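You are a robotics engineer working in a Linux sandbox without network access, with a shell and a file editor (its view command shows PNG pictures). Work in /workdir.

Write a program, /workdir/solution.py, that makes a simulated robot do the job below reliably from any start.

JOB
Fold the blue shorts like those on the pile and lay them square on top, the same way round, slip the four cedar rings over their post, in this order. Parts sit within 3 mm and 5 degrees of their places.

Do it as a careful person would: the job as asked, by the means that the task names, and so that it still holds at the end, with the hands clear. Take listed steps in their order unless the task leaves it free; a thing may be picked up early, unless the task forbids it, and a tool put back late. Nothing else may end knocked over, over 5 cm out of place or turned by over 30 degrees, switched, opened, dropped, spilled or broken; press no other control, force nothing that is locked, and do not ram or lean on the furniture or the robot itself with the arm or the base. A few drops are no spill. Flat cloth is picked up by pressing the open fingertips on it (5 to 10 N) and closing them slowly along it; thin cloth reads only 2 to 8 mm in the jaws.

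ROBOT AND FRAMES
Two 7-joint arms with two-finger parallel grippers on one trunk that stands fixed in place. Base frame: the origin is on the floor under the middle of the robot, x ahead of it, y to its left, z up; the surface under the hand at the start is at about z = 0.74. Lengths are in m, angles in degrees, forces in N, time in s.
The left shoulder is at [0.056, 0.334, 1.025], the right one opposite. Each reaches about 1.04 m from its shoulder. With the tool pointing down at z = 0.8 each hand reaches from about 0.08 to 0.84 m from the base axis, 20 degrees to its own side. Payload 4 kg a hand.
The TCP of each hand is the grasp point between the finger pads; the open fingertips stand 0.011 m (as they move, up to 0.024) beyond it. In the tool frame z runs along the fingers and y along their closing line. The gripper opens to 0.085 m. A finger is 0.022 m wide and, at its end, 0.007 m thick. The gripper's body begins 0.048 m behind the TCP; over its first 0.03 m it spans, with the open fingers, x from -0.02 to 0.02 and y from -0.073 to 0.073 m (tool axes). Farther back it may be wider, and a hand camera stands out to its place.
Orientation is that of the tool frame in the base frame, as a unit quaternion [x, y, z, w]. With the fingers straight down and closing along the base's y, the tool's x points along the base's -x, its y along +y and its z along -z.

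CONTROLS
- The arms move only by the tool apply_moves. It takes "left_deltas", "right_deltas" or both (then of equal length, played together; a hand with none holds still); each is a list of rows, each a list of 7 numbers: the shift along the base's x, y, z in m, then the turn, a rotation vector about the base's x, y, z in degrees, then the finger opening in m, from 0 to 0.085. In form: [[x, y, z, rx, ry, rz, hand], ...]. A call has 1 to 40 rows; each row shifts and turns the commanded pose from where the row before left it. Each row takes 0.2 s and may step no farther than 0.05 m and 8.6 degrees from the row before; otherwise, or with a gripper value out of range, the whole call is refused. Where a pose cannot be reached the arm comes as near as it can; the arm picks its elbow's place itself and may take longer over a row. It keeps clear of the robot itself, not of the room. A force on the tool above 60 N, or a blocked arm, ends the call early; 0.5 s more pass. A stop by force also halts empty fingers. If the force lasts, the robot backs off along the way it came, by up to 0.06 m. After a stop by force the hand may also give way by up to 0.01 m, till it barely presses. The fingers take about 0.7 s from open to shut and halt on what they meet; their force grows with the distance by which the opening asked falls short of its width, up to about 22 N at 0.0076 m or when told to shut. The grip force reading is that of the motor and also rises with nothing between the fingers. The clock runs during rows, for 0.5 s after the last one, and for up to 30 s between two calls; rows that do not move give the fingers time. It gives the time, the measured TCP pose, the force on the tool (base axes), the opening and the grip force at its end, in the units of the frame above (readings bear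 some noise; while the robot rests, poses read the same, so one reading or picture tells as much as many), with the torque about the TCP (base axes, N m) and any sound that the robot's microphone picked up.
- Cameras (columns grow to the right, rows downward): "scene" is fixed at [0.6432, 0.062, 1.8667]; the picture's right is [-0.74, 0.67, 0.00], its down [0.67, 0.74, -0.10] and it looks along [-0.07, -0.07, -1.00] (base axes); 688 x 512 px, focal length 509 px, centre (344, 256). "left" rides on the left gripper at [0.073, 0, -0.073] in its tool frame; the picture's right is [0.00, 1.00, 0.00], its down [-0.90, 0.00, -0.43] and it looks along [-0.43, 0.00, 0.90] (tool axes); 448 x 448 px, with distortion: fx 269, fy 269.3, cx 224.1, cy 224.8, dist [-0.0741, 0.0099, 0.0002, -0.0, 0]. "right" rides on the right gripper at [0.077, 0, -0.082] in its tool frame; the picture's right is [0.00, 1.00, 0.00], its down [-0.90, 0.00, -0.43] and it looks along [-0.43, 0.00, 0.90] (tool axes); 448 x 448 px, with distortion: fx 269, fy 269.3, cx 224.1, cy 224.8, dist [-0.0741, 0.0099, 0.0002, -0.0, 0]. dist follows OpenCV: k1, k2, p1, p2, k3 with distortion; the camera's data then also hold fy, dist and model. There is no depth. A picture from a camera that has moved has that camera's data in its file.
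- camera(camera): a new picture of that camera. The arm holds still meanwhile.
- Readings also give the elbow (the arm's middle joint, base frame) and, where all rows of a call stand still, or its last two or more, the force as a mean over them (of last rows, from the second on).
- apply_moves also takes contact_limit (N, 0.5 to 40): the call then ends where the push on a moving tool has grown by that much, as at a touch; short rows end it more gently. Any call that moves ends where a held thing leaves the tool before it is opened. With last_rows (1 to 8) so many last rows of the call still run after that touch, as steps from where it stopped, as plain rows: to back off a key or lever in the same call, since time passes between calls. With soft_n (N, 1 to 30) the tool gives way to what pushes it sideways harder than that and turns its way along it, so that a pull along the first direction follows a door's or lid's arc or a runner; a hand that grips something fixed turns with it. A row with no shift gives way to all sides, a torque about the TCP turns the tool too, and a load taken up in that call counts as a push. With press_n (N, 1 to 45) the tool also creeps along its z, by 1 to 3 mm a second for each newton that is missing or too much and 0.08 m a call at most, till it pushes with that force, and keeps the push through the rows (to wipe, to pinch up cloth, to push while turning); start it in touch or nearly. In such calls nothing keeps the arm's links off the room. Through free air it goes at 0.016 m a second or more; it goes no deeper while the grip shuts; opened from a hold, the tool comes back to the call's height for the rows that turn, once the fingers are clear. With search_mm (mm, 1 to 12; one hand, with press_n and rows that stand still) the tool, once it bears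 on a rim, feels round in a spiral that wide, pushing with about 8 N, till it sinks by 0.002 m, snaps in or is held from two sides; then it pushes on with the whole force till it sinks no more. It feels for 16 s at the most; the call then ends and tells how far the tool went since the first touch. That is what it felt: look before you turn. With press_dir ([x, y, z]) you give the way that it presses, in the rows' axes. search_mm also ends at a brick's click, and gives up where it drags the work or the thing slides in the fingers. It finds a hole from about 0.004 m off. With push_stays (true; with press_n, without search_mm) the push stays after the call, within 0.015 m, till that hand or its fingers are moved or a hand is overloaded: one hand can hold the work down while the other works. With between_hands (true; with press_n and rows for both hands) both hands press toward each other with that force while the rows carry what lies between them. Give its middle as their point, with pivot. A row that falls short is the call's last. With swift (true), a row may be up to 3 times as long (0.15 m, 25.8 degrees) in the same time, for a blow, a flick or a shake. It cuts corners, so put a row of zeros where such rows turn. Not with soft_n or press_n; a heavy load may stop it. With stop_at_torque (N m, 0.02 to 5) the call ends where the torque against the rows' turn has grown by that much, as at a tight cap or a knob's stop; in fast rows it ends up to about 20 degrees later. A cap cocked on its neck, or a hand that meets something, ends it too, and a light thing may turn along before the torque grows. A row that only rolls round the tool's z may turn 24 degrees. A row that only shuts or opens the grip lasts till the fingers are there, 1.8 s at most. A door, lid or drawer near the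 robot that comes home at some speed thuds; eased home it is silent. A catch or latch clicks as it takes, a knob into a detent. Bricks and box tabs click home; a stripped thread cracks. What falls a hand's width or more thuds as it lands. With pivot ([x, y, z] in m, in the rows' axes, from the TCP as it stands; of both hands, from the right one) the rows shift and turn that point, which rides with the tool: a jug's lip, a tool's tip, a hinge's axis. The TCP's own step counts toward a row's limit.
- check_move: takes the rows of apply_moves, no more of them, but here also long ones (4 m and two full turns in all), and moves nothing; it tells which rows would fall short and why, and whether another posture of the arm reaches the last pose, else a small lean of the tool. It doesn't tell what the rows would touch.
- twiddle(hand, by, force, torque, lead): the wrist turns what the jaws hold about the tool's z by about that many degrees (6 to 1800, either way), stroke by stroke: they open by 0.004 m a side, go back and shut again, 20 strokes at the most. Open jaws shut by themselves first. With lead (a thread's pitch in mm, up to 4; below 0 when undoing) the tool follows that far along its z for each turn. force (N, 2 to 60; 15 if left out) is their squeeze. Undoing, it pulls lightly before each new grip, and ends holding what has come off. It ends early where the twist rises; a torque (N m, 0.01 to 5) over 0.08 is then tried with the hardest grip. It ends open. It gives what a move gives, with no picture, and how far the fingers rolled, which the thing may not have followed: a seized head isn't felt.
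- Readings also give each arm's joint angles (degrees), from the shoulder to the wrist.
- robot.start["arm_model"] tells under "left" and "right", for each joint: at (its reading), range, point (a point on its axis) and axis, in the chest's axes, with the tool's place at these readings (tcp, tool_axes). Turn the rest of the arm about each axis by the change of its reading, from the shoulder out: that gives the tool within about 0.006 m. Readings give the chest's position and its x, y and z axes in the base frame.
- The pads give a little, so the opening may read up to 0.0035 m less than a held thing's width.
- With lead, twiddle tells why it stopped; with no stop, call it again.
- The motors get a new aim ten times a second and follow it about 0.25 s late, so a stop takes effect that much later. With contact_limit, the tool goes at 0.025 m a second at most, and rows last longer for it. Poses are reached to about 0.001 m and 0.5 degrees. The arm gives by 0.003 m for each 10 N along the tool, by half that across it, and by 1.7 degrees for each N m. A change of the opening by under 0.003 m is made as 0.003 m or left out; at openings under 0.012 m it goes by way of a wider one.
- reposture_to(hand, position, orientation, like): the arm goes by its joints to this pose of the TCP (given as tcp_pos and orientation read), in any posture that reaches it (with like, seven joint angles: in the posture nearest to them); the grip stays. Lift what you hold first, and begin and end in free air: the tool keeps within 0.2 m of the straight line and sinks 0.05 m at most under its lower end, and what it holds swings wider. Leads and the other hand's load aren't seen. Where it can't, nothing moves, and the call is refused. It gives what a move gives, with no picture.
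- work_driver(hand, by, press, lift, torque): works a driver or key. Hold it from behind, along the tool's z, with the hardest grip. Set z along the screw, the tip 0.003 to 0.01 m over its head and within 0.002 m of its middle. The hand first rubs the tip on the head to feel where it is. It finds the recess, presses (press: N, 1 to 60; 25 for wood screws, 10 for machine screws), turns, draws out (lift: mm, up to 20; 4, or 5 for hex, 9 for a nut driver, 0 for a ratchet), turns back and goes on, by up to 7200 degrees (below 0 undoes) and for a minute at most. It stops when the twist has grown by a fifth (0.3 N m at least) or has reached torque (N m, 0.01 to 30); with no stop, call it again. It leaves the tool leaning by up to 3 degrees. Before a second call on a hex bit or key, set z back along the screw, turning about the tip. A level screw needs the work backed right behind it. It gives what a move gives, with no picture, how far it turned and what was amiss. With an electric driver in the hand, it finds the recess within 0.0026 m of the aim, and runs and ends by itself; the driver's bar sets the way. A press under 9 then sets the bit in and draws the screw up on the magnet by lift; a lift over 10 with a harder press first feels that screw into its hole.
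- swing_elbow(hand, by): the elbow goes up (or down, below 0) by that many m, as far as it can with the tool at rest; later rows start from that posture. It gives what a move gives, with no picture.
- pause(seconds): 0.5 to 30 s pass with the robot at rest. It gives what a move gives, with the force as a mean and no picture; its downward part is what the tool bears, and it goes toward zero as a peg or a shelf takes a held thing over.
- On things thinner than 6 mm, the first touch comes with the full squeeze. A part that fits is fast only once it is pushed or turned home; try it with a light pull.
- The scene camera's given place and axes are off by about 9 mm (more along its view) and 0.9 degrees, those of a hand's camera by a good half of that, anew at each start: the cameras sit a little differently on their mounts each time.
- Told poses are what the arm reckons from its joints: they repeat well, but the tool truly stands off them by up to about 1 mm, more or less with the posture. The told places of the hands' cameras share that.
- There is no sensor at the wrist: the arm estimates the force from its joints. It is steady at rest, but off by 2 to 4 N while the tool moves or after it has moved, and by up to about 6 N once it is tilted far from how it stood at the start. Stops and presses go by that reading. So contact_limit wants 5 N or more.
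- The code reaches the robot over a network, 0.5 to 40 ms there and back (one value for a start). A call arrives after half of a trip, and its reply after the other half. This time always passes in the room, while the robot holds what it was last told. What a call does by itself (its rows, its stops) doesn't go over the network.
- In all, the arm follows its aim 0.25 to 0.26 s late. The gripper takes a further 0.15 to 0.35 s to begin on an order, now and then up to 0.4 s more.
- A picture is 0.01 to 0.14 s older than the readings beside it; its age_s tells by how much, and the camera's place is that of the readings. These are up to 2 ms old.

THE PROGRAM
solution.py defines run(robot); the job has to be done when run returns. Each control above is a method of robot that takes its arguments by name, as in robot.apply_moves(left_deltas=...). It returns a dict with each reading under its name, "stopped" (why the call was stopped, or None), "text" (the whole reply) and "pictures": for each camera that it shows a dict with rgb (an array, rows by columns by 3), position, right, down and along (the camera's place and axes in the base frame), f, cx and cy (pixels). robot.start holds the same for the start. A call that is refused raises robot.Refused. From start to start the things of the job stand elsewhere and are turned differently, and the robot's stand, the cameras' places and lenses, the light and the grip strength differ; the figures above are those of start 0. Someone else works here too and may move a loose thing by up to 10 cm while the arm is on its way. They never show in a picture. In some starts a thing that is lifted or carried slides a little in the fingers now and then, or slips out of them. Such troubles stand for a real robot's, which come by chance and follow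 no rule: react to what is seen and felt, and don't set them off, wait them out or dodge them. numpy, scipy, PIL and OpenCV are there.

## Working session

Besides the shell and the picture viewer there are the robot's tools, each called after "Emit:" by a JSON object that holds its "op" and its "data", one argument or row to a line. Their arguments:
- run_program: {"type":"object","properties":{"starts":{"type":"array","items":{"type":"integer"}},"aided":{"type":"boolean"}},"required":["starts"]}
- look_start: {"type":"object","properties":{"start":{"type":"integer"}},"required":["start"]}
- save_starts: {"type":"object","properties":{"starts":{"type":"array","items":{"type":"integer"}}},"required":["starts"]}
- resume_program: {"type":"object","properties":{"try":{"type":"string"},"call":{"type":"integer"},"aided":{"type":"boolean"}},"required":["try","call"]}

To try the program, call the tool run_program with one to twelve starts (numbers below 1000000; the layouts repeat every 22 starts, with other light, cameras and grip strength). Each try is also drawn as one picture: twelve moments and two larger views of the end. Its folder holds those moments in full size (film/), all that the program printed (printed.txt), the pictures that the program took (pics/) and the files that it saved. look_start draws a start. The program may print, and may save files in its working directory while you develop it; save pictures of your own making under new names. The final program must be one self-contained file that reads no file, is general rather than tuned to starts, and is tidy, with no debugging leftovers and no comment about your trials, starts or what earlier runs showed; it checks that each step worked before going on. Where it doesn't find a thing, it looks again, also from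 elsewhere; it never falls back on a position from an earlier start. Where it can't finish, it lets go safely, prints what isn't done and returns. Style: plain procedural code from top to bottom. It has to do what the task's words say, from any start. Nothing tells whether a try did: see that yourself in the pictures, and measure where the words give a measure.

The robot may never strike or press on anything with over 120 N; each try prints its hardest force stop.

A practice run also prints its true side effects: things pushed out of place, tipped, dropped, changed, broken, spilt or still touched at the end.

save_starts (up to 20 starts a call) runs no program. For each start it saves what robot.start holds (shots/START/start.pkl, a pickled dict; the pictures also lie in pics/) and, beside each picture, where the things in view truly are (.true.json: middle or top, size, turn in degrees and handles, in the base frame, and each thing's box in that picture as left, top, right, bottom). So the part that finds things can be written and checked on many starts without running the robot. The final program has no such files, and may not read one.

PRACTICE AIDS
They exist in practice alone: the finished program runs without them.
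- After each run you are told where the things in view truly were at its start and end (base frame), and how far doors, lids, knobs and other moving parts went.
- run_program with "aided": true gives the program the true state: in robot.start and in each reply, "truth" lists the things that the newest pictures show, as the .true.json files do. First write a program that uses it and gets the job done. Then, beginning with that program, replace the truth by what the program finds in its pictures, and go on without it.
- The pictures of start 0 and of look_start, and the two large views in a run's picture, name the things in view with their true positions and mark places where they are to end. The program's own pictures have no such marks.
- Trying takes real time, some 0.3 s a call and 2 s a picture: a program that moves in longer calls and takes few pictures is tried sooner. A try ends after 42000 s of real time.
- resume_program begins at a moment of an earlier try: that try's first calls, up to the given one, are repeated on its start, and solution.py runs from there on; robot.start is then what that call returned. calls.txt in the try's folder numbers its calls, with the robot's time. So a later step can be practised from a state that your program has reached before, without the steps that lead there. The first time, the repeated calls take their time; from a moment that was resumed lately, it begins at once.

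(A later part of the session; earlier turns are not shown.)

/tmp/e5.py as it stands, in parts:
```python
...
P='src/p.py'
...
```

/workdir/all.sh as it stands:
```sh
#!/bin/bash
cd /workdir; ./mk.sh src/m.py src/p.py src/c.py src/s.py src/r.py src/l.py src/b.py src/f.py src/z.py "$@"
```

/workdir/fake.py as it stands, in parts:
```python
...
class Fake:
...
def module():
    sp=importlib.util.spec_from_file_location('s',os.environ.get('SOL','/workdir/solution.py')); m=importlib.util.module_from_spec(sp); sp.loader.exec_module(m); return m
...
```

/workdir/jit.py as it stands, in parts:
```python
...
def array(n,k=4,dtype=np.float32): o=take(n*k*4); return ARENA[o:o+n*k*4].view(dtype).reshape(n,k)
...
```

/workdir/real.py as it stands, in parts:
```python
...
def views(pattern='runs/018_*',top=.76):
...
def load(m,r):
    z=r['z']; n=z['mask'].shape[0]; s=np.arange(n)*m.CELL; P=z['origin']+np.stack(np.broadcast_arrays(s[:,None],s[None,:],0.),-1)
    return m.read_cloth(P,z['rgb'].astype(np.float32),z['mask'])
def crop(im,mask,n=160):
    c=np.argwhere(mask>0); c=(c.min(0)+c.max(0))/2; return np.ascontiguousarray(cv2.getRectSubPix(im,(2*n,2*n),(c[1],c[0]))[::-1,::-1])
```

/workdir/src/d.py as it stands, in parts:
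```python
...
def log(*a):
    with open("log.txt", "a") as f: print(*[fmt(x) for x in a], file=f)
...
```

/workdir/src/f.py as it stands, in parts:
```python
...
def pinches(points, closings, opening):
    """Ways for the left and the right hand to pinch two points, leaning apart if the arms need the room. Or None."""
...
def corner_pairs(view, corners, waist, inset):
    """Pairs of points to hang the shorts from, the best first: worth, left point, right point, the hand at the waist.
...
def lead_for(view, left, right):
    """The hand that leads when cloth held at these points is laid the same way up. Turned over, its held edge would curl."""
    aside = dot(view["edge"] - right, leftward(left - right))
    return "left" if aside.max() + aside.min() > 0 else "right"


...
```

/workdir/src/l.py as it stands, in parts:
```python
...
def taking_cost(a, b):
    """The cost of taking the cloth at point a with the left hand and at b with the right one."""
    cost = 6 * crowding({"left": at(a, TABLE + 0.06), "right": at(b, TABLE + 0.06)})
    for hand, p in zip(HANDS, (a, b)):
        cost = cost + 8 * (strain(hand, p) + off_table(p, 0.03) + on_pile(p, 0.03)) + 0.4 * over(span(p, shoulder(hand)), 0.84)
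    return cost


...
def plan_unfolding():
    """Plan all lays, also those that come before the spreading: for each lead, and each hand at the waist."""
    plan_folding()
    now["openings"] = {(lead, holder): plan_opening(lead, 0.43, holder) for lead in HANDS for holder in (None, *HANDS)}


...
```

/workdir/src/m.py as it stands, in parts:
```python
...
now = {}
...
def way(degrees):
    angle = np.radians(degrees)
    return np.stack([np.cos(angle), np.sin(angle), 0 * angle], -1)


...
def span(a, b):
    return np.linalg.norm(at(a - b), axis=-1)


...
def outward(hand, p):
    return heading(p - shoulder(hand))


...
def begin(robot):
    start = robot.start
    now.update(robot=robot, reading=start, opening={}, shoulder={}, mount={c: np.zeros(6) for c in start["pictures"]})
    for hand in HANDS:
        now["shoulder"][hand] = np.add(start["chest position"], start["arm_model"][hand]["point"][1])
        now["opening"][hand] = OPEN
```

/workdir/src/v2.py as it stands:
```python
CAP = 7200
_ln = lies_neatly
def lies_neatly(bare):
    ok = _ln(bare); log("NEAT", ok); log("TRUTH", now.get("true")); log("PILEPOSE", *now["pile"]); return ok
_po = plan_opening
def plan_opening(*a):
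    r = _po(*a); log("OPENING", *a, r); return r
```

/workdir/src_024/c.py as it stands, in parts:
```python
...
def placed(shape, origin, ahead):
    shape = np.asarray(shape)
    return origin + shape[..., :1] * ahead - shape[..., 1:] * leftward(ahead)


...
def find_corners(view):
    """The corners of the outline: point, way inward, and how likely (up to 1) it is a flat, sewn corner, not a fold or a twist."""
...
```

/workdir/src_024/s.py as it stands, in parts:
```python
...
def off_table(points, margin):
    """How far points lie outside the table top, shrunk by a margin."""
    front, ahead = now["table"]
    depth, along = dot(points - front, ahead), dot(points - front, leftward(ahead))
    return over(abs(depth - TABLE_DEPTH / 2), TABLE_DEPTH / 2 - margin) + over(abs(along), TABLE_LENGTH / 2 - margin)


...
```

```bash
cd /workdir; cat src/c.py; cat t13.py
```

```text
# ---------------------------------------------------------------- seeing the cloth

def sample(view, name, points):
    cells = np.atleast_2d((points[..., :2] - view["points"][0, 0, :2]) / CELL).astype(np.float32)
    return cv2.remap(view[name].astype(np.float32), cells[..., 1], cells[..., 0], cv2.INTER_LINEAR,
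                     borderMode=cv2.BORDER_REPLICATE).reshape(points.shape[:-1])


def evenly(points, step):
    """Evenly spaced points round a closed line."""
    points = np.vstack([points, points[:1]])
    run = np.r_[0, np.cumsum(np.linalg.norm(np.diff(points, axis=0), axis=1))]
    return np.stack([np.interp(np.arange(0, run[-1], step), run, column) for column in points.T], 1)


def read_cloth(points, rgb, part):
    """What later steps want to know of a piece of cloth; its edge runs anticlockwise."""
    contour = max(cv2.findContours(part.astype(np.uint8), cv2.RETR_EXTERNAL, cv2.CHAIN_APPROX_NONE)[0], key=len)
    mask = cv2.fillPoly(np.zeros(part.shape, np.uint8), [contour], 1)
    edge = gaussian_filter1d(points[contour[:, 0, 1], contour[:, 0, 0]], 1, axis=0, mode="wrap")
    edge = edge if np.cross(edge, np.roll(edge, -1, 0))[:, 2].sum() > 0 else edge[::-1]
    distance = cv2.distanceTransform(1 - mask, cv2.DIST_L2, 5) - cv2.distanceTransform(mask, cv2.DIST_L2, 5)
    return dict(points=points, rgb=rgb, mask=mask, edge=evenly(edge, CELL), middle=points[mask > 0].mean(0),
                area=mask.sum() * CELL ** 2, distance=cv2.GaussianBlur(distance, (0, 0), 1) * CELL,
                shade=np.log(cv2.GaussianBlur(rgb.sum(-1), (0, 0), 0.5) + 20))


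def look(centre, height=0.55, thickness=0.005, pile=False):
    """The cloth near a point, pieced together from as many pictures as it needs. The pile is left out unless asked for."""
    points = grid(at(centre, TABLE + thickness), 0.6, CELL)
    rgb, known, cloth = np.zeros(points.shape, np.float32), np.zeros(points.shape[:2], bool), np.zeros(points.shape[:2], bool)
    target = centre
    for attempt in range(5):
        picture = glance(nearest(target), at(target, TABLE), height)
        colour, seen = colours(picture, points)
        fresh = seen & ~known
        found = blue(colour) & blue(colours(picture, at(points, TABLE + 0.002))[0]) & (off_table(points, -0.03) == 0)
        if not pile:
            eye, _ = mounted(picture)
            behind = points + (eye - points) * (PILE_HEIGHT - thickness) / (eye[2] - TABLE - thickness)
            found &= (on_pile(points, 0.012) == 0) & (on_pile(behind, 0.012) == 0)
        overlap = seen & found & cloth
        colour *= np.median(rgb[overlap] / (colour[overlap] + 1), axis=0) if overlap.sum() > 200 else 1
        rgb[fresh], cloth[fresh], known = colour[fresh], found[fresh], known | seen
        parts = blobs(opened(cloth, 0.04 if pile else 0.004, CELL), 0.008 / CELL ** 2)
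        if not parts:
            return None
        part = parts[0]
        if pile:
            core = min(parts, key=lambda part: span(points[part], centre).min())
            part = opened(cloth, 0.004, CELL) & (cv2.dilate(core.astype(np.uint8), disk(0.02, CELL)) > 0)
        unseen = blobs((cv2.dilate(part.astype(np.uint8), disk(0.006, CELL)) > 0) & ~known, 20)
        if not unseen:
            break
        target = points[unseen[0]].mean(0)
    return read_cloth(points, rgb, part)


def placed(shape, origin, ahead):
    shape = np.asarray(shape)
    return origin + shape[..., :1] * ahead - shape[..., 1:] * leftward(ahead)


def fit_shape(view, shape, headings):
    """Where an outline fits the cloth best: its origin, its direction, and how far the two edges lie apart at each point."""
    rim = evenly(shape, 0.004)

    def misfit(pose):
        return np.hypot(sample(view, "distance", placed(rim, at(pose), way(pose[2]))), 0.003).sum()

    fits = []
    for angle in headings:
        pose = at(view["middle"] - placed(rim, 0, way(angle)).mean(0), angle)
        simplex = pose + np.vstack([np.zeros(3), np.diag([0.015, 0.015, 8])])
        fits.append(minimize(misfit, pose, method="Nelder-Mead", options=dict(initial_simplex=simplex, xatol=0.02, fatol=1e-4)))
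    pose = min(fits, key=lambda fit: fit.fun).x
    origin, ahead = at(pose, TABLE), way(pose[2])
    apart = span(view["edge"][::3, None], placed(rim, origin, ahead))
    return origin, ahead, np.r_[apart.min(0), apart.min(1)]


def bends(edge, reach):
    """How sharply the edge turns at each point: above zero at corners, below in notches."""
    n = int(reach / CELL)
    before, after = edge - np.roll(edge, n, 0), np.roll(edge, -n, 0) - edge
    return np.degrees(np.arctan2(np.cross(before, after)[:, 2], dot(before, after)))


def inwards(edge):
    return unit(leftward(np.roll(edge, -12, 0) - np.roll(edge, 12, 0)))


def leave(view, start, direction):
    """Where a line from a point on the cloth leaves it."""
    line = start + np.arange(0, 0.6, 0.001)[:, None] * direction
    return line[np.argmax(sample(view, "distance", line) > 0)]


def stitching(view, points, across, width=0.005, depth=0.05):
    """How much each point looks like part of a thin dark line, with cloth equally bright on both sides."""
    middle = sample(view, "shade", points)
    a, b = (sample(view, "shade", points + side * width * across) for side in (1, -1))
    return np.clip((np.minimum(a, b) - middle - 0.1 * abs(a - b)) / depth, -0.3, 1) * (np.maximum(a, b) - middle < 0.38)


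def best_path(gain):
    """The rows and columns of the smooth path down a table of gains that has the greatest sum, and that sum."""
    total, came = np.zeros(gain.shape), np.zeros(gain.shape, int)
    for k in range(1, len(gain)):
        options = [0 * total[k], np.roll(total[k - 1], 1) - 0.4, total[k - 1], np.roll(total[k - 1], -1) - 0.4]
        came[k], total[k] = np.argmax(options, 0), np.max(options, 0) + gain[k]
    path = [np.unravel_index(total.argmax(), total.shape)]
    while came[path[-1]]:
        path.append((path[-1][0] - 1, (path[-1][1] + came[path[-1]] - 2) % gain.shape[1]))
    return tuple(np.transpose(path[::-1])), total.max()


def find_band(view):
    """Points along the waistband's seam, with the band on their left: a faint line runs 24 mm out, and an edge 40 mm out."""
    best, steps = (4, None), np.arange(-0.38, 0.38, CELL)
    for along in way(np.arange(0, 360, 15)):
        points = view["middle"] + steps[:, None, None] * along + steps[:, None] * leftward(along)
        inside, shade = sample(view, "distance", points) < -0.001, sample(view, "shade", points)
        seam, faint = (cv2.blur(stitching(view, points, leftward(along), *size) * inside, (1, 5)) for size in ((0.01, 0.08), (0.006, 0.03)))
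        step = np.clip(abs(np.roll(shade, 2, 1) - np.roll(shade, -2, 1)) / 0.12 - 0.7, 0, 1)
        faint, edge, broken = (np.roll(cv2.dilate(cv2.blur(sign, (1, 5)), np.ones((1, wide))), -out, 1)
                               for sign, wide, out in ((faint, 3, 12), (step, 5, 20), (step, 5, 9)))
        gain = seam * (0.3 + 0.35 * edge + 0.35 * faint) + 0.15 * (edge + faint) - 0.4 * broken - 0.38
        path, total = best_path((gain - ~(inside & np.roll(inside, -14, 1)))[::2])
        best = max(best, (total, points[::2][path]), key=lambda found: found[0])
    return None if best[1] is None else gaussian_filter1d(best[1], 2, axis=0, mode="nearest")


def find_middle_seam(view, band, along):
    """Where the middle seam meets the band (an index) and its direction, or None."""
    starts, options = np.stack([band, band + CELL * along], 1).reshape(-1, 1, 3), []
    for angle in np.arange(-111, -68, 1.5):
        down = way(heading(along) + angle).repeat(2, 0)[:, None]
        lines = starts + np.arange(0.012, 0.14, CELL)[:, None] * down
        beside = np.ptp([sample(view, "shade", lines + offset * leftward(down)) for offset in (-0.013, -0.007, 0.007, 0.013)], axis=0)
        scores = (stitching(view, lines, leftward(down), 0.006, 0.04) * np.clip(2.3 - beside / 0.08, 0, 1)).mean(1)
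        options.append((scores.max(), scores.argmax() // 2, down[scores.argmax(), 0]))
    score, k, down = max(options, key=lambda option: option[0])
    return (k, down) if score > 0.38 else None


def find_corners(view):
    """The corners of the outline: point, way inward, and how likely (up to 1) it is a flat, sewn corner, not a fold or a twist."""
    edge = view["edge"]
    sharp = gaussian_filter1d(bends(edge, 0.025), 2, mode="wrap")
    peaks = (sharp > 35) & (sharp >= np.max([np.roll(sharp, k) for k in range(-15, 16)], 0)) & (on_pile(edge, 0.03) == 0)
    smooth = gaussian_filter1d(edge, 3, axis=0, mode="wrap")
    inward = unit(leftward(np.roll(smooth, -5, 0) - np.roll(smooth, 5, 0)))[:, None]
    line = stitching(view, smooth[:, None] + np.arange(0.013, 0.029, 0.001)[:, None] * inward, inward)
    hem = gaussian_filter1d(line, 8, axis=0, mode="wrap").max(1)
    sewn = np.clip((np.maximum(np.roll(hem, 18), np.roll(hem, -18)) - 0.1) / 0.2, 0, 1) * (sharp > 50)
    sewn -= np.clip((bends(edge, 0.08) - 128) / 15, 0, 1.5)
    return [(edge[k], inwards(edge)[k], sewn[k]) for k in (np.flatnonzero(peaks) if peaks.sum() > 2 else range(0, len(edge), 60))]


def find_waist(view, corners):
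    """The visible waistband, its middle seam, and those of its ends that lie at the outline. Or None.

    Each end is a point to pinch and the direction to close along; sides tells how the side seams run from them.
    The band is whole if neither end is folded away.
    """
    band = find_band(view)
    if band is None or len(band) < 22:
        return None
    along = unit(gaussian_filter1d(np.gradient(band, axis=0), 8, axis=0))
    run, seam, ends, sides = np.r_[0, np.cumsum(span(band[1:], band[:-1]))], find_middle_seam(view, band, along), [], []
    if seam and max(run[seam[0]], run[-1] - run[seam[0]]) > WAIST / 2 + 0.012:
        seam = None
    for k, inner, sense in ((0, 8, -1), (-1, -9, 1)):
        direction, out = sense * along[inner], leftward(along[inner])
        room = WAIST / 2 - abs(run[k] - run[seam[0]]) if seam else WAIST - run[-1]
        options = []
        for point, inward, _ in corners:
            beyond, aside = (point - band[k]) @ direction, (point - band[k]) @ out - 0.04
            in_line = abs(aside) < 0.04 + 0.35 * over(beyond, 0) and inward @ direction < 0.3
            joined = sample(view, "distance", np.linspace(band[inner] + 0.02 * out, point + 0.028 * inward, 20)).max() < 0
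            if -0.035 < beyond < min(room + 0.045, 0.15 if seam else 0.11) and in_line and joined:
                options.append((min(beyond, room) - 1.5 * abs(aside), point + 0.028 * inward, inward))
        beyond = (leave(view, band[inner] + 0.024 * out, direction) - band[k]) @ direction
        if beyond < 0.05:
            options.append((beyond + 0.01, band[k] + (beyond - 0.023) * direction + 0.021 * out, direction))
        if run[-1] > 0.27:
            options.append((-1, band[k] + min((WAIST - run[-1]) / 2 - 0.015, 0.025) * direction + 0.021 * out, direction))
        if options:
            ends.append(max(options, key=lambda option: option[0])[1:])
            if not seam or span(ends[-1][0], band[seam[0]]) > 0.13:
                sides.append((ends[-1][0], unit(0.25 * direction - out)))
    middle = band[seam[0]] if seam else np.mean([point for point, _ in ends] or band, 0)
    whole = len(ends) == 2 and all(0.122 < span(point, middle) < 0.2 for point, _ in ends)
    return dict(band=band, ends=ends, sides=sides, whole=whole, seam=seam and (middle, seam[1]))


def roughness(view, a, b):
    """How much the cloth is creased or missing along a straight line."""
    line = np.linspace(a, b, int(span(a, b) / CELL))[8:-8]
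    shade, outside = gaussian_filter1d(sample(view, "shade", line), 1.5), sample(view, "distance", line) > -0.004
    return np.minimum(over(abs(np.diff(shade)), 0.012), 0.04)[~outside[1:]].sum() + 0.012 * outside.sum()


def find_legs(view, middle, down):
    """The inner corners of both hems, left and right of the middle seam, if the legs lie flat. Or None."""
    edge = view["edge"]
    along, across = (edge - middle) @ down, (edge - middle) @ leftward(down)
    crotch = np.argmin(along + 2 * abs(across) + (along < 0.2))
    if along[crotch] > LENGTH - 0.03 or abs(across[crotch]) > 0.07:
        return None
    found = []
    for side in (1, -1):
        run = (crotch + side * np.arange(130)) % len(edge)
        corner = run[np.argmax(along[run] - side * across[run])]
        hem = unit(edge[(corner + side * 50) % len(edge)] - edge[corner])
        if not LENGTH - 0.05 < along[corner] < LENGTH + 0.03 or hem @ leftward(down) * side < 0.8:
            return None
        found.append(edge[corner])
    apart = found[0] - found[1]
    return found if apart @ leftward(down) < 0.14 and abs(apart @ down) < 0.035 else None
# replay the decision of the main loop on saved views: t13.py size cols which(first|all) run_start[:a:b]...
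import sys,real,re,cv2,pickle,os,numpy as np
from fake import module,Fake
from multiprocessing import Pool
class Done(Exception): pass
def job(spec):
    name,*rng=spec.split(':'); run,st=name.split('_'); m=module(); m.log=lambda *a:0; m.begin(Fake(int(st)%22)); d=f'/workdir/runs/{run}_start{st}'; L=open(d+'/log.txt').read()
    m.now.update(pickle.load(open(d+'/world.pkl','rb'))); m.now['things']=[]
    g=re.findall(r'PILE (\[.*?\]) (\S+)',L.split('< move_pile')[0]) or re.findall(r'BERTH (\[.*?\]) (\S+)',L); A=m.way(float(g[-1][1])); m.now['pile']=m.now['berth']=(np.array(eval(g[-1][0]))-m.placed(m.PILE_MIDDLE,0,A),A)
    m.plan_unfolding(); V=[r for r in real.views(f'runs/{name.replace("_","_start")}') if r['k']>2 and (not rng or int(rng[0])<=r['k']<=int(rng[1]))]; ims=[]; FB=m.find_band
    for r in V[:1] if sys.argv[3]=='first' else V:
        v=real.load(m,r); f=f'/workdir/cache/band_{run[1:]}_{r["name"]}.pkl'
        def fb(v):
            if not os.path.exists(f): pickle.dump(FB(v),open(f,'wb'))
            return pickle.load(open(f,'rb'))
        m.find_band=fb; m.now.update(steps=0,tries=0,released=[m.UP],dice=np.random.default_rng(0),shorts=v['edge']); m.find_shorts=lambda *a:v; R={}
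        def grip(ways):
            R['pts']={h:w[0][-1][0]+m.tip_offset(w[0][-1][1],.05) for h,w in ways.items()}; R['leans']=[round(m.lean_of(w[0][0][1])) for w in ways.values()]
            R['op']=[x.function for x in __import__('inspect').stack(0) if x.function in('fetch','halve','spread','open_out')][0]; raise Done
        def tu(p): R.update(pts={'left':p},op='take_up',leans=''); raise Done
        m.grip=grip; m.take_up=tu; m.slide=lambda *a:0
        try: m.flatten_and_halve()
        except Done: pass
        s=v['shade']; hp=s-cv2.GaussianBlur(s,(0,0),4); g=np.clip(150+hp*350+(s-np.median(s[v['mask']>0]))*100,0,255); g[v['mask']==0]=235
        im=cv2.cvtColor(g.astype(np.uint8),cv2.COLOR_GRAY2BGR); im[m.off_table(v['points'],0)>0,0]=120; px=lambda p:tuple(int(round(x)) for x in ((np.array(p[:2])-v['points'][0,0,:2])/m.CELL)[::-1])
        for k,p in enumerate(r['truth'].get('own_corners') or []): cv2.circle(im,px(p),5,(0,160,0) if k<2 else (0,0,255),2)
        for h,p in R['pts'].items(): cv2.drawMarker(im,px(p),(0,140,255) if h=='left' else (255,0,200),cv2.MARKER_TILTED_CROSS,14,3)
        S=int(sys.argv[1]); im=cv2.resize(real.crop(im,v['mask'],110 if sys.argv[3]=='first' else 165),(S,S),interpolation=cv2.INTER_AREA)
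        lead=m.lead_for(v,R['pts']['left'],R['pts']['right'])[0] if len(R['pts'])==2 else ''
        cv2.putText(im,f"{r['name']} {R['op'][:5]} {lead} {R['leans']}",(2,11),0,.38,(0,0,200),1,cv2.LINE_AA); ims.append(im)
    return ims
if __name__=='__main__':
    with Pool(2) as p: ims=sum(p.map(job,sys.argv[4:],1),[])
    N=int(sys.argv[2]); ims+=[ims[0]*0]*(-len(ims)%N); cv2.imwrite('v/a.png',np.vstack([np.hstack(ims[k:k+N]) for k in range(0,len(ims),N)]))
```

```bash
cd /workdir; export OMP_NUM_THREADS=1; cat > t14.py <<'E'
import sys,real,re,cv2,pickle,os,numpy as np
from fake import module,Fake
from multiprocessing import Pool
def job(name):
    run,st=name.split('_'); m=module(); m.log=lambda *a:0; m.begin(Fake(int(st)%22)); d=f'/workdir/runs/{run}_start{st}'; L=open(d+'/log.txt').read()
    m.now.update(pickle.load(open(d+'/world.pkl','rb'))); m.now['things']=[]
    g=re.findall(r'PILE (\[.*?\]) (\S+)',L.split('< move_pile')[0]) or re.findall(r'BERTH (\[.*?\]) (\S+)',L); A=m.way(float(g[-1][1])); m.now['pile']=m.now['berth']=(np.array(eval(g[-1][0]))-m.placed(m.PILE_MIDDLE,0,A),A)
    m.plan_unfolding(); r=[r for r in real.views(f'runs/{run}_start{st}') if r['k']>2][0]; v=real.load(m,r)
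    m.now.update(steps=0,tries=0,released=[m.UP],dice=np.random.default_rng(0),shorts=v['edge'])
    C=m.find_corners(v); P=m.corner_pairs(v,C,None,0.024); idx=lambda p:int(np.argmin([m.span(c[0],p) for c in C]))
    out=[name+' '+str({k:round(p[0],2) for k,p in m.now['openings'].items() if k[1] is None})+' '+' '.join(f'{k}:({c[0][0]:.2f},{c[0][1]:.2f}) s{c[2]:.1f}' for k,c in enumerate(C))]
    for w,a,b,h in P[:8]:
        ways=m.pinches([a,b],[m.way(m.outward(hh,p)+90) for hh,p in zip(m.HANDS,(a,b))],0.05)
        out.append(f'  {idx(a)}-{idx(b)} w{w:.3f} d{m.span(a,b):.2f} take{m.taking_cost(a,b):.2f} {m.lead_for(v,a,b)} {"ok" if ways else "NO"}')
    s=v['shade']; hp=s-cv2.GaussianBlur(s,(0,0),4); g=np.clip(150+hp*350+(s-np.median(s[v['mask']>0]))*100,0,255); g[v['mask']==0]=235
    im=cv2.cvtColor(g.astype(np.uint8),cv2.COLOR_GRAY2BGR); im[m.off_table(v['points'],0)>0,0]=120; px=lambda p:tuple(int(round(x)) for x in ((np.array(p[:2])-v['points'][0,0,:2])/m.CELL)[::-1])
    for k,c in enumerate(C): cv2.putText(im,str(k),px(c[0]),0,.6,(0,0,255),2)
    for k,p in enumerate(r['truth'].get('own_corners') or []): cv2.circle(im,px(p),5,(0,160,0) if k<2 else (0,0,255),2)
    return '\n'.join(out),cv2.resize(real.crop(im,v['mask'],110),(260,260),interpolation=cv2.INTER_AREA)
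if __name__=='__main__':
    with Pool(2) as p: R=p.map(job,sys.argv[1:],1)
    print('\n'.join(r[0] for r in R)); cv2.imwrite('v/a.png',np.hstack([r[1] for r in R]))
E
./all.sh src/d.py src/v2.py; python t14.py 024_29 024_57 024_80 024_5 023_8 024_2
```

```text
024_29 {('left', None): np.float64(1.06), ('right', None): np.float64(0.68)} 0:(0.37,0.55) s0.0 1:(0.46,0.50) s1.0 2:(0.54,0.52) s0.0 3:(0.65,0.68) s0.0 4:(0.60,0.73) s1.0 5:(0.43,0.75) s0.0 6:(0.37,0.66) s0.0
  4-1 w0.184 d0.22 take0.04 left ok
  1-4 w0.184 d0.22 take3.67 right NO
  4-0 w0.160 d0.25 take0.07 left ok
  0-4 w0.160 d0.25 take2.95 right NO
  3-1 w0.144 d0.22 take0.04 left ok
  1-3 w0.144 d0.22 take3.19 right NO
  6-3 w0.142 d0.24 take1.80 left NO
  3-6 w0.142 d0.24 take0.85 right NO
024_57 {('left', None): np.float64(1.63), ('right', None): np.float64(0.98)} 0:(0.45,0.42) s1.0 1:(0.55,0.39) s0.0 2:(0.62,0.43) s0.0 3:(0.70,0.61) s0.0 4:(0.64,0.65) s0.0 5:(0.46,0.63) s0.0 6:(0.44,0.61) s1.0 7:(0.43,0.53) s0.0
  6-3 w0.172 d0.22 take1.42 left NO
  3-6 w0.172 d0.22 take0.55 right ok
  3-0 w0.170 d0.27 take0.01 left ok
  0-3 w0.170 d0.27 take2.78 right NO
  6-2 w0.167 d0.21 take0.09 right ok
  2-6 w0.167 d0.21 take1.43 left NO
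  4-0 w0.164 d0.26 take0.01 left ok
  0-4 w0.164 d0.26 take3.12 right NO
024_80 {('left', None): np.float64(0.84), ('right', None): np.float64(0.57)} 0:(0.46,0.43) s0.3 1:(0.55,0.37) s0.0 2:(0.62,0.39) s0.0 3:(0.75,0.54) s0.0 4:(0.70,0.59) s0.0 5:(0.52,0.62) s0.0 6:(0.46,0.52) s0.0
  6-3 w0.157 d0.24 take1.19 left NO
  3-6 w0.157 d0.24 take0.11 right ok
  5-2 w0.145 d0.21 take0.04 right ok
  2-5 w0.145 d0.21 take1.84 left NO
  3-0 w0.129 d0.26 take0.03 left ok
  0-3 w0.129 d0.26 take1.96 right NO
  4-0 w0.124 d0.25 take0.01 left ok
  0-4 w0.124 d0.25 take2.41 right NO
024_5 {('left', None): np.float64(0.19), ('right', None): np.float64(0.18)} 0:(0.57,-0.04) s0.0 1:(0.65,-0.06) s0.0 2:(0.83,0.03) s0.0 3:(0.81,0.09) s0.0 4:(0.66,0.19) s0.0 5:(0.62,0.19) s0.0 6:(0.58,0.16) s0.0 7:(0.52,0.05) s1.0
  7-2 w0.169 d0.27 take0.32 right ok
  2-7 w0.169 d0.27 take0.73 left ok
  7-3 w0.161 d0.25 take0.63 right ok
  3-7 w0.161 d0.25 take0.48 left ok
  5-2 w0.153 d0.22 take0.00 left ok
  2-5 w0.153 d0.22 take1.81 right NO
  6-2 w0.151 d0.24 take0.00 left ok
  2-6 w0.151 d0.24 take1.66 right NO
023_8 {('left', None): np.float64(0.11), ('right', None): np.float64(0.14)} 0:(0.53,-0.16) s0.0 1:(0.60,-0.20) s0.0 2:(0.80,-0.18) s0.2 3:(0.80,-0.11) s0.2 4:(0.70,0.04) s1.0 5:(0.59,0.01) s0.0 6:(0.51,-0.06) s1.0
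  6-2 w0.183 d0.27 take0.16 right ok
  2-6 w0.183 d0.27 take1.31 left NO
  4-2 w0.176 d0.21 take0.00 left ok
  2-4 w0.176 d0.21 take1.79 right NO
  6-3 w0.175 d0.26 take0.35 right ok
  3-6 w0.175 d0.26 take0.92 left NO
  4-1 w0.172 d0.22 take0.00 right ok
  1-4 w0.172 d0.22 take1.91 left NO
024_2 {('left', None): np.float64(1.47), ('right', None): np.float64(0.99)} 0:(0.37,0.54) s1.0 1:(0.46,0.49) s0.0 2:(0.54,0.51) s0.0 3:(0.67,0.66) s0.0 4:(0.62,0.71) s0.6 5:(0.44,0.74) s0.0 6:(0.38,0.65) s0.0
  4-0 w0.189 d0.25 take0.10 left ok
  0-4 w0.189 d0.25 take2.74 right NO
  3-0 w0.168 d0.27 take0.18 left ok
  0-3 w0.168 d0.27 take2.23 right NO
  5-2 w0.149 d0.21 take0.31 right ok
  2-5 w0.149 d0.21 take2.52 left NO
  6-3 w0.147 d0.24 take1.62 left NO
  3-6 w0.147 d0.24 take0.80 right NO
```

View /workdir/v/a.png

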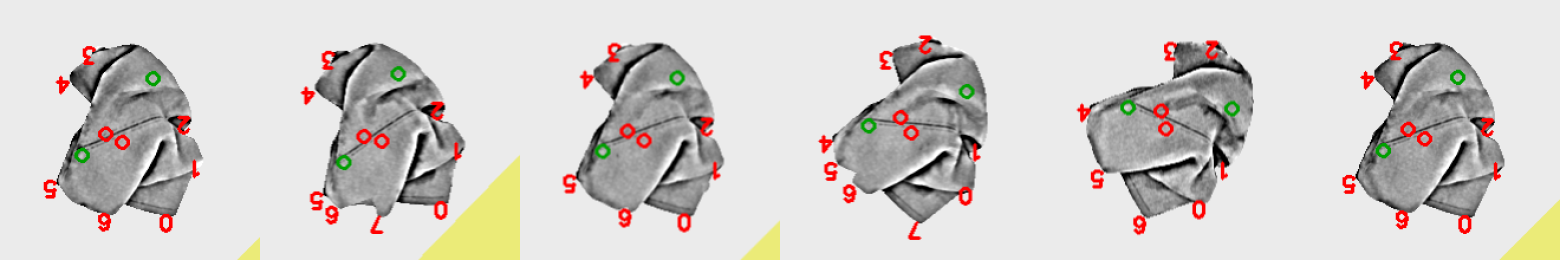

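```bash
cd /workdir; cat plans3.py; cat src/p.py; cat ed.py
```

```text
from plans import *
import os
def berth(m,st,heap):
    m.now['shorts']=m.at(heap,.74)+m.way(np.arange(0,360,1.))*[.14,.14,0]
    f=f'cache/berth{st}.pkl'
    if not os.path.exists(f): pickle.dump(m.choose_berth(),open(f,'wb'))
    m.now['berth']=m.now['pile']=pickle.load(open(f,'rb')); m.plan_folding()
def job(st):
    m,heap=setup(st); berth(m,st,heap); H=m.now['halving']; Sp=m.now['spreading']; ims=[]; out=[]
    for L in m.HANDS:
        im=np.full((230,260,3),255,np.uint8); S=150; a0=TAB[st][0]
        px=lambda P: np.round(np.c_[130+a0-np.atleast_2d(P)[:,1]*S,215-np.atleast_2d(P)[:,0]*S]).astype(np.int32)
        def poly(P,c): cv2.polylines(im,[px(P)],True,c,1,cv2.LINE_AA)
        poly(np.array([m.on_table(u,v) for u,v in ((0,-.8),(0,.8),(.72,.8),(.72,-.8))]),(0,0,0)); poly(m.placed(m.PILE,*m.now['pile']),(255,150,0))
        for h in m.HANDS: cv2.circle(im,tuple(px(m.shoulder(h))[0]),int(.95*S),(200,200,200)); cv2.circle(im,tuple(px(m.shoulder(h))[0]),3,(0,0,0),-1)
        c,p,f=Sp[L]; poly(m.placed(FLAT,p,-f),(0,150,0))
        lead=min(m.HANDS,key=lambda h:m.halving_cost(h,p+.02*f,p-.42*f)+H[h][0]); hc=m.halving_cost(lead,p+.02*f,p-.42*f)
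        far=[round(float(m.span(p-b*f+(.15 if h==L else -.15)*m.leftward(f),m.shoulder(h))),2) for h in m.HANDS for b in (.44,0)]
        ways={lead:m.grip_way(lead,p-.42*f,m.leftward(f),.085),m.other(lead):m.grip_way(m.other(lead),p+.02*f,-f,.07,.05,2)}
        out.append(f"{st} {L} cost {c:.2f} h{m.heading(f):.0f} hems {lead} hgrip {hc:.2f} half {H[lead][0]:.2f} far {far} ok {m.manageable(ways)} leans {[round(m.lean_of(ways[h][0][0][1])) for h in m.HANDS]}")
        c,p,f=H[lead]; a=m.way(m.heading(f)-90+6); poly(m.placed(m.HALVED,p+.027*m.leftward(a),a),(0,0,255))
        c,p,f=m.plan_opening(m.other(L),.45); poly(m.placed(np.array([(0,.225),(0,-.225),(-.42,-.1),(-.42,.1)]),p,f),(200,0,200))
        cv2.putText(im,f"{st} {L}",(5,15),0,.5,(0,0,0)); ims.append(im)
    return ims,out
if __name__=='__main__':
  with Pool(2) as p: R=p.map(job,map(int,sys.argv[1:]),1)
  ims=sum((r[0] for r in R),[]); print(*sum((r[1] for r in R),[]),sep='\n')
  while len(ims)%6: ims.append(ims[0]*0+255)
  cv2.imwrite('v/a.png',np.vstack([np.hstack(ims[k:k+6]) for k in range(0,len(ims),6)]))


# ---------------------------------------------------------------- pictures

def photo(hand):
    now["looked"] = hand
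    return dict(now["robot"].camera(camera=hand)["pictures"][hand], camera=hand, gap=gap(hand))


def glance(hand, target, height, roll=0, above=15):
    """A picture of a point from as nearly overhead as the arm can, with the point so far above the picture's middle."""
    toward = way(outward(hand, target))
    for slant in np.radians(np.arange(0, 66, 3)):
        eye = target + height * (UP - np.tan(slant) * toward)
        rotation = turn(target - eye, -roll) * frame(target - eye, toward) * turn([0, 1, 0], 25.6 - above)
        p = eye - rotation.apply([0.075, 0, -0.078])
        if slack(hand, p, rotation) > 0.005:
            break
    rise(hand)
    rest(other(hand))
    travel(hand, p, rotation)
    rest(other(hand))
    return photo(hand)


def mounted(picture, mount=None):
    """The camera's true place and axes (rows: right, down, along), given its mounting error."""
    mount = now["mount"][picture["camera"]] if mount is None else mount
    axes = np.array([picture["right"], picture["down"], picture["along"]])
    return picture["position"] + mount[:3] @ axes, Rotation.from_rotvec(mount[3:]).as_matrix() @ axes


def colours(picture, points, fingers=True):
    """The picture's colours at a grid of points in the room, and where it shows them."""
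    eye, axes = mounted(picture)
    ray = (points - eye) @ axes.T
    seen = ray[..., 2] > 0.55 * np.linalg.norm(ray, axis=-1)
    x, y = (np.where(seen, ray[..., k] / np.maximum(ray[..., 2], 1e-6), 0) for k in (0, 1))
    k1, k2, p1, p2, k3 = picture.get("dist", np.zeros(5))
    r = x * x + y * y
    gain = 1 + k1 * r + k2 * r ** 2 + k3 * r ** 3
    column = picture["cx"] + picture["f"] * (x * gain + 2 * p1 * x * y + p2 * (r + 2 * x * x))
    row = picture["cy"] + picture.get("fy", picture["f"]) * (y * gain + p1 * (r + 2 * y * y) + 2 * p2 * x * y)
    height, width = picture["rgb"].shape[:2]
    seen &= (column > 2) & (column < width - 2) & (row > 2) & (row < height - 2)
    if fingers and picture["camera"] in HANDS:
        between = abs(column - picture["cx"]) < 52
        seen &= row < (np.where(between, 355, 245) if picture["gap"] > 0.08 else 215)
    rgb = cv2.remap(np.asarray(picture["rgb"], np.float32), (column - 0.5).astype(np.float32),
                    (row - 0.5).astype(np.float32), cv2.INTER_CUBIC)
    return np.maximum(rgb, 0), seen


def grid(centre, half, cell):
    """A level square of points; rows run along x and columns along y."""
    steps = np.arange(-half, half, cell)
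    return centre + np.stack(np.broadcast_arrays(steps[:, None], steps[None, :], 0.0), -1)


def tint(rgb, weights):
    return rgb @ np.float32(weights) / (rgb.sum(-1) + 20)


def blue(rgb):
    return tint(cv2.GaussianBlur(rgb, (0, 0), 0.7), [-1, 0, 1]) > 0.075


def disk(radius, cell):
    size = 2 * int(round(radius / cell)) + 1
    return cv2.getStructuringElement(cv2.MORPH_ELLIPSE, (size, size))


def opened(mask, radius, cell):
    return cv2.morphologyEx(mask.astype(np.uint8), cv2.MORPH_OPEN, disk(radius, cell)) > 0


def closed(mask, radius, cell):
    return cv2.morphologyEx(mask.astype(np.uint8), cv2.MORPH_CLOSE, disk(radius, cell)) > 0


def blobs(mask, least):
    """The connected parts of a mask with at least so many cells, the largest first."""
    count, labels, stats, _ = cv2.connectedComponentsWithStats(mask.astype(np.uint8))
    return [labels == k for k in sorted(range(1, count), key=lambda k: -stats[k, 4]) if stats[k, 4] >= least]


# ---------------------------------------------------------------- seeing rings and post

def round_edge(picture, rough, radius, fingers=True):
    """Fit the outline of a level wooden disk, as thick as a ring, near a rough centre. None if it does not fit.

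    Seen at a slant, the post's foot shows a plain edge only at its sides.
    """
    eye, _ = mounted(picture)
    rays = way(np.arange(0, 360, 4))
    centre, grown = np.array(rough, float), 0.0
    for width in (0.009, 0.004):
        slant = at(centre - eye) / (eye[2] - centre[2]) * RING_THICKNESS / 2
        offsets = np.linspace(-width, width, 41)
        reach = radius + grown + abs(rays @ slant)
        rgb, seen = colours(picture, centre + (reach[:, None] + offsets)[..., None] * rays[:, None], fingers)
        warm = cv2.GaussianBlur(rgb @ np.float32([2, -1, -1]), (9, 1), 0)
        drop = warm[:, :-4] - warm[:, 4:]
        plain = (abs(rays @ unit(slant) - 0.3) < 0.55) | (radius == RING_RADIUS or span(slant, 0) < 0.002)
        good = plain & seen.all(1) & (drop.max(1) > 0.3 * np.median(drop.max(1)))
        if good.sum() < 0.6 * plain.sum():
            return None
        found, design = offsets[2:-2][drop.argmax(1)][good], np.c_[rays[good, :2], np.ones(good.sum())]
        fit = least_squares(lambda v: design @ v - found, np.zeros(3), loss="cauchy", f_scale=0.0005)
        centre += at(fit.x)
        grown += fit.x[2]
    return centre if np.median(abs(fit.fun)) < 0.0012 and abs(grown) < 0.2 * radius else None


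def wooden_things(picture, centre, half):
    """The loose rings and the posts that a picture shows on the table around a point."""
    points = grid(at(centre, TABLE + RING_THICKNESS / 2), half, CELL)
    rgb, seen = colours(picture, points)
    seen &= off_table(points, -0.01) == 0
    if not seen.any():
        return {"ring": [], "post": []}
    rgb = cv2.GaussianBlur(rgb, (0, 0), 1)
    warm, red = tint(rgb, [1, 0, -1]), tint(rgb, [1, -2, 1])
    wood = seen & (warm > np.percentile(warm[seen], 70) + 0.07) & (warm > 0.08)
    posts = [round_edge(picture, points[blob].mean(0), POST_RADIUS)
             for blob in blobs(opened(closed(wood, 0.006, CELL), 0.03, CELL), 1)]
    rings = [round_edge(picture, points[blob].mean(0), RING_RADIUS)
             for blob in blobs(opened(closed(wood & (red > 0.08), 0.012, CELL), 0.012, CELL), 1)]
    posts = [p for p in posts if p is not None]
    return {"ring": [r for r in rings if r is not None and all(span(r, p) > 0.058 for p in posts)], "post": posts}


def groups(points, within):
    """Indices of the points that lie together, the largest group first."""
    found = []
    for k, p in enumerate(points):
        near = [g for g in found if span(p, np.mean([points[j] for j in g], 0)) < within]
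        near[0].append(k) if near else found.append([k])
    return sorted(found, key=len, reverse=True)


def calibrate(hand, target):
    """Look at a ring in several ways, and find the mounting error with which all sightings fall on one spot."""
    sightings = []
    for height, roll, above in ((0.42, -40, -10), (0.26, -75, 10), (0.26, 0, 30), (0.26, 0, -12), (0.26, 75, 10), (0.42, 40, 25)):
        picture = glance(hand, target, height, roll, above)
        eye, axes = mounted(picture)
        for found in wooden_things(picture, target, 0.3).values():
            sightings += [(picture, axes @ (p - eye)) for p in found]

    def spots(mount):
        rays = [(eye, ray @ axes) for picture, ray in sightings for eye, axes in [mounted(picture, mount)]]
        return np.array([eye + ray * (TABLE + RING_THICKNESS / 2 - eye[2]) / ray[2] for eye, ray in rays])

    def misses(mount):
        points = spots(mount)[:, :2]
        apart = [(points[g] - np.average(points[g], 0, weights[g] ** 2)) * weights[g, None] for g in same]
        return np.concatenate([np.concatenate(apart).ravel(), mount / [0.005, 0.005, 0.015, 0.008, 0.008, 0.008]])

    weights = np.array([1 / (0.0002 + 0.002 * ray @ ray) for _, ray in sightings])
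    same = [g for g in groups(spots(now["mount"][hand]), 0.035) if len(g) > 1]
    if not same or len(same[0]) < 4:
        return False
    rough = least_squares(misses, np.zeros(6), loss="soft_l1", x_scale=0.005).x
    now["mount"][hand] = least_squares(misses, rough, loss="cauchy", f_scale=2, x_scale=0.005).x
    return True
def sub(f,a,b):
    s=open(f).read(); assert s.count(a)==1,(f,a,s.count(a)); open(f,'w').write(s.replace(a,b))
def cut(f,first,last,new):
    s=open(f).read(); i=s.index(first); j=s.index(last,i) if last else len(s); open(f,'w').write(s[:i]+new+s[j:])
```

```bash
cd /workdir; cat plans.py | head -30; cat src/d.py | sed -n 1,80p; grep -E "PILE|push|BERTH" runs/024_start57/log.txt | tail -22 | cut -c1-170
```

```text
import sys,numpy as np,cv2,pickle,time
from fake import module,truth0,Fake
from world import TAB,PILES
from multiprocessing import Pool
FLAT=np.array([(0,-.178),(.04,-.185),(.26,-.27),(.46,-.285),(.46,-.03),(.28,0),(.46,.03),(.46,.285),(.26,.27),(.04,.185),(0,.178)])
def setup(st):
    m=module(); m.begin(Fake(st)); T=truth0(st); a,d=TAB[st]; A=m.way(a); L=m.leftward(A); heap=m.at(np.array([t for t in T if t['name']=='blue shorts'][0]['centre']))
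    m.now.update(table=(m.at(A*d+L*(heap@L),.74),A),pile=(m.at(np.r_[PILES[st][0][:2],0],.74),m.way(PILES[st][1])),things=[]); return m,heap
def job(st):
    m,heap=setup(st); im=np.full((270,330,3),255,np.uint8); S=170; t=time.time()
    px=lambda P: np.round(np.c_[165-np.atleast_2d(P)[:,1]*S,245-np.atleast_2d(P)[:,0]*S]).astype(np.int32)
    def poly(P,c): cv2.polylines(im,[px(P)],True,c,1,cv2.LINE_AA)
    poly(np.array([m.on_table(u,v) for u,v in ((0,-.8),(0,.8),(.72,.8),(.72,-.8))]),(0,0,0)); poly(m.placed(m.PILE,*m.now['pile']),(200,0,0))
    for h in m.HANDS: cv2.circle(im,tuple(px(m.shoulder(h))[0]),int(.95*S),(200,200,200)); cv2.circle(im,tuple(px(m.shoulder(h))[0]),3,(0,0,0),-1)
    m.now['shorts']=m.at(heap,.74)+m.way(np.arange(0,360,1.))*[.14,.14,0]+np.outer(m.way(np.arange(0,360,1.))@m.leftward(m.now['table'][1]),m.leftward(m.now['table'][1]))*.025; poly(m.now['shorts'],(150,150,150))
    home=m.now['pile']; B=m.now['berth']=m.now['pile']=m.choose_berth(); m.plan_folding(); H=m.now['halving']; Sp=m.now['spreading']; Op={h:m.plan_opening(h,.45) for h in m.HANDS}
    c,p,f=min(Sp.values(),key=lambda x:x[0]); poly(m.placed(FLAT,p,-f),(0,150,0))
    lead=min(m.HANDS,key=lambda h:m.halving_cost(h,p+.02*f,p-.42*f)+H[h][0]); hc=m.halving_cost(lead,p+.02*f,p-.42*f); c,p,f=H[lead]; a=m.way(m.heading(f)-90+6); strip=m.placed(m.HALVED,p+.027*m.leftward(a),a); poly(strip,(0,0,255)); poly(m.placed(m.PILE,*B),(255,150,0))
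    cv2.putText(im,f"{st} hems {lead}",(5,15),0,.5,(0,0,0))
    return im,' | '.join([f'{st:2d}']+[f"{n} "+' '.join(f"{h[0]}{D[h][0]:.2f}" for h in D) for n,D in (('half',H),('spread',Sp),('open',Op))])+f" | hgrip {hc:.2f} cross {m.crossing_cost(p,p-.24*m.leftward(a)*-1*-1):.2f} stack {m.stacking_cost(B):.2f} move {m.span(m.placed(m.PILE_MIDDLE,*B),m.placed(m.PILE_MIDDLE,*home)):.2f} {m.wrap(m.heading(B[1])-PILES[st][1]):.0f} cpu {time.time()-t:.1f}"
if __name__=='__main__':
  with Pool(2) as p: R=p.map(job,map(int,sys.argv[1:]))
  ims=[r[0] for r in R]; print(*[r[1] for r in R],sep='\n')
  while len(ims)%4: ims.append(ims[0]*0+255)
  cv2.imwrite('v/a.png',np.vstack([np.hstack(ims[k:k+4]) for k in range(0,len(ims),4)]))


# ---------------------------------------------------------------- dev
import time, os, pickle, traceback
T0 = time.time()
def fmt(x):
    if isinstance(x, (np.ndarray, float, np.floating)): return np.round(np.asarray(x, float), 3).tolist()
    if isinstance(x, (tuple, list)): return [fmt(y) for y in x]
    if isinstance(x, dict): return '<view>' if 'mask' in x else '<pic>' if 'rgb' in x else '<ways>' if 'left' in x and isinstance(x['left'], tuple) else {k: fmt(v) for k, v in x.items()}
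    if isinstance(x, Rotation): return 'R'
    return x
def log(*a):
    with open("log.txt", "a") as f: print(*[fmt(x) for x in a], file=f)
def note(tag, *hands):
    r = now["reading"]
    extra = [l for l in r['text'].split('\n') if l and not l.startswith(('stops so far', 'left_', 'right_', 'chest', 'time_s')) and 'allow a turn' not in l]
    log(f"   {tag} t={r['time_s']} real={time.time()-T0:.0f}", *[f"{h[0]}:{np.round(r[h+'_tcp_pos'],3).tolist()} lean{lean_of(orientation(h)):.0f} F{r[h+'_force']} g{r[h+'_finger_gap']}" for h in hands], extra or '')
_move, _travel = move, travel
def move(ways, **k):
    ok = _move(ways, **k); note('move' if ok else 'MOVE!', *ways); return ok
def travel(hand, p, rotation):
    ok = _travel(hand, p, rotation)
    if not ok: note('TRAVEL!', hand); log('   wanted', p)
    return ok
def photo(hand, tag=""):
    r = now["robot"].camera(camera=hand); now["n"] = now.get("n", 0) + 1
    if not tag: now["looked"] = hand
    p = dict(r["pictures"][hand], camera=hand, gap=gap(hand) if hand in HANDS else 0)
    for t in r.get("truth") or []:
        if t["name"] == "blue shorts": now["true"] = t
    pickle.dump(dict(pic=p, truth=r.get("truth"), mount=now["mount"][hand], t=now["reading"]["time_s"]), open(f"s{now['n']:03d}{tag}.pkl", "wb"))
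    if tag: log("   PHOTO", now["n"], tag, hand)
    return p
_look = look
def look(*a, **k):
    v = _look(*a, **k); now["v"] = now.get("v", 0) + 1
    log("VIEW", now["v"], "pic", now["n"], v and v["area"], {k: now.get("true", {}).get(k) for k in ("own_corners", "neck", "top_z", "lies_open")})
    if v: np.savez_compressed(f"v{now['v']:02d}.npz", origin=v["points"][0, 0], rgb=np.clip(v["rgb"], 0, 255).astype(np.uint8), mask=v["mask"])
    return v
def traced(name, args=True, result=True):
    f = globals()[name]
    def g(*a, **k):
        if args: log(">", name, f"real={time.time()-T0:.0f}", *(a if args is True else args(*a)))
        r = f(*a, **k)
        if result: log("<", name, r if result is True else result(r))
        return r
    globals()[name] = g
for n in ("calibrate", "shift", "thread", "lay", "halve", "stack", "move_pile", "drag", "push", "fetch", "take_up", "slide", "tauten", "make_room", "return_post", "thread_rings"): traced(n)
traced("fit_shape", False, lambda r: [r[0], r[1], r[2].max(), np.median(r[2])])
for n in ("find_legs", "find_table", "list_things", "grip", "spot", "fold_shorts"): traced(n, False)
traced("spread"); traced("open_out", lambda v, a: a[:1], False); traced("smooth"); traced("find_waist", False, lambda w: w and {k: w[k] for k in ("ends", "whole", "seam")})
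_survey = survey
def survey():
    ok = _survey(); log("SURVEY", ok, now["mount"], now.get("pile")); pickle.dump({k: now.get(k) for k in ("table", "pile", "mount", "things")}, open("world.pkl", "wb")); return ok
START = int(("x_start0" + os.getcwd()).split("start")[-1].split("_")[0].split("/")[0])
CAP = 1e9
_find_shorts = find_shorts
def find_shorts(*a):
    v = _find_shorts(*a)
    if time.time() - T0 > CAP + 1200 * (a[0] == 0.44): raise TimeoutError
    return v
_fold_shorts = fold_shorts
def fold_shorts():
    try: return _fold_shorts()
    except TimeoutError: log("TIME"); return False
    except Exception: log(traceback.format_exc()); print("EXC"); return False
_run = run
def run(robot):
    try: _run(robot)
    except Exception: log(traceback.format_exc()); print("EXC")
_find_pile = find_pile
def find_pile():
    guess = now["pile"]; v = _find_pile(); o, a = now["pile"]
    log("PILE", placed(PILE_MIDDLE, o, a), heading(a), "guess", placed(PILE_MIDDLE, *guess), heading(guess[1])); return v
_choose = choose_berth
def choose_berth():
    b = _choose(); log("BERTH", placed(PILE_MIDDLE, *b), heading(b[1]), "from", placed(PILE_MIDDLE, *now["pile"]), heading(now["pile"][1])); return b
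BERTH [0.855, 0.239, 0.74] -49.067 from [0.88, 0.437, 0.74] 33.433
PILE [0.887, 0.393, 0.74] 16.335 guess [0.871, 0.365, 0.74] 3.433
PILE [0.884, 0.34, 0.74] -0.109 guess [0.872, 0.322, 0.74] -13.665
PILE [0.881, 0.298, 0.74] -9.504 guess [0.866, 0.278, 0.74] -30.109
PILE [0.876, 0.271, 0.74] -18.022 guess [0.862, 0.253, 0.74] -39.504
> push real=1063 [[0.882, 0.43, 0.74], [0.655, -0.755, -0.0]]
< push True
PILE [0.854, 0.209, 0.74] -28.461 guess [0.851, 0.208, 0.74] -29.775
> push real=1103 [[0.882, 0.43, 0.74], [0.655, -0.755, -0.0]]
< push True
PILE [0.892, 0.246, 0.74] -49.502 guess [0.879, 0.233, 0.74] -46.551
> push real=1137 [[0.882, 0.43, 0.74], [0.655, -0.755, -0.0]]
< push False
> push real=7643 [[0.694, 0.488, 0.74], [0.835, 0.551, 0.0]]
< push True
PILE [0.985, 0.356, 0.74] -14.94 guess [0.965, 0.332, 0.74] -12.932
> push real=7707 [[0.694, 0.488, 0.74], [0.835, 0.551, 0.0]]
< push True
PILE [1.01, 0.449, 0.74] -9.594 guess [1.003, 0.427, 0.74] -9.147
> push real=7751 [[0.694, 0.488, 0.74], [0.835, 0.551, 0.0]]
< push False
```

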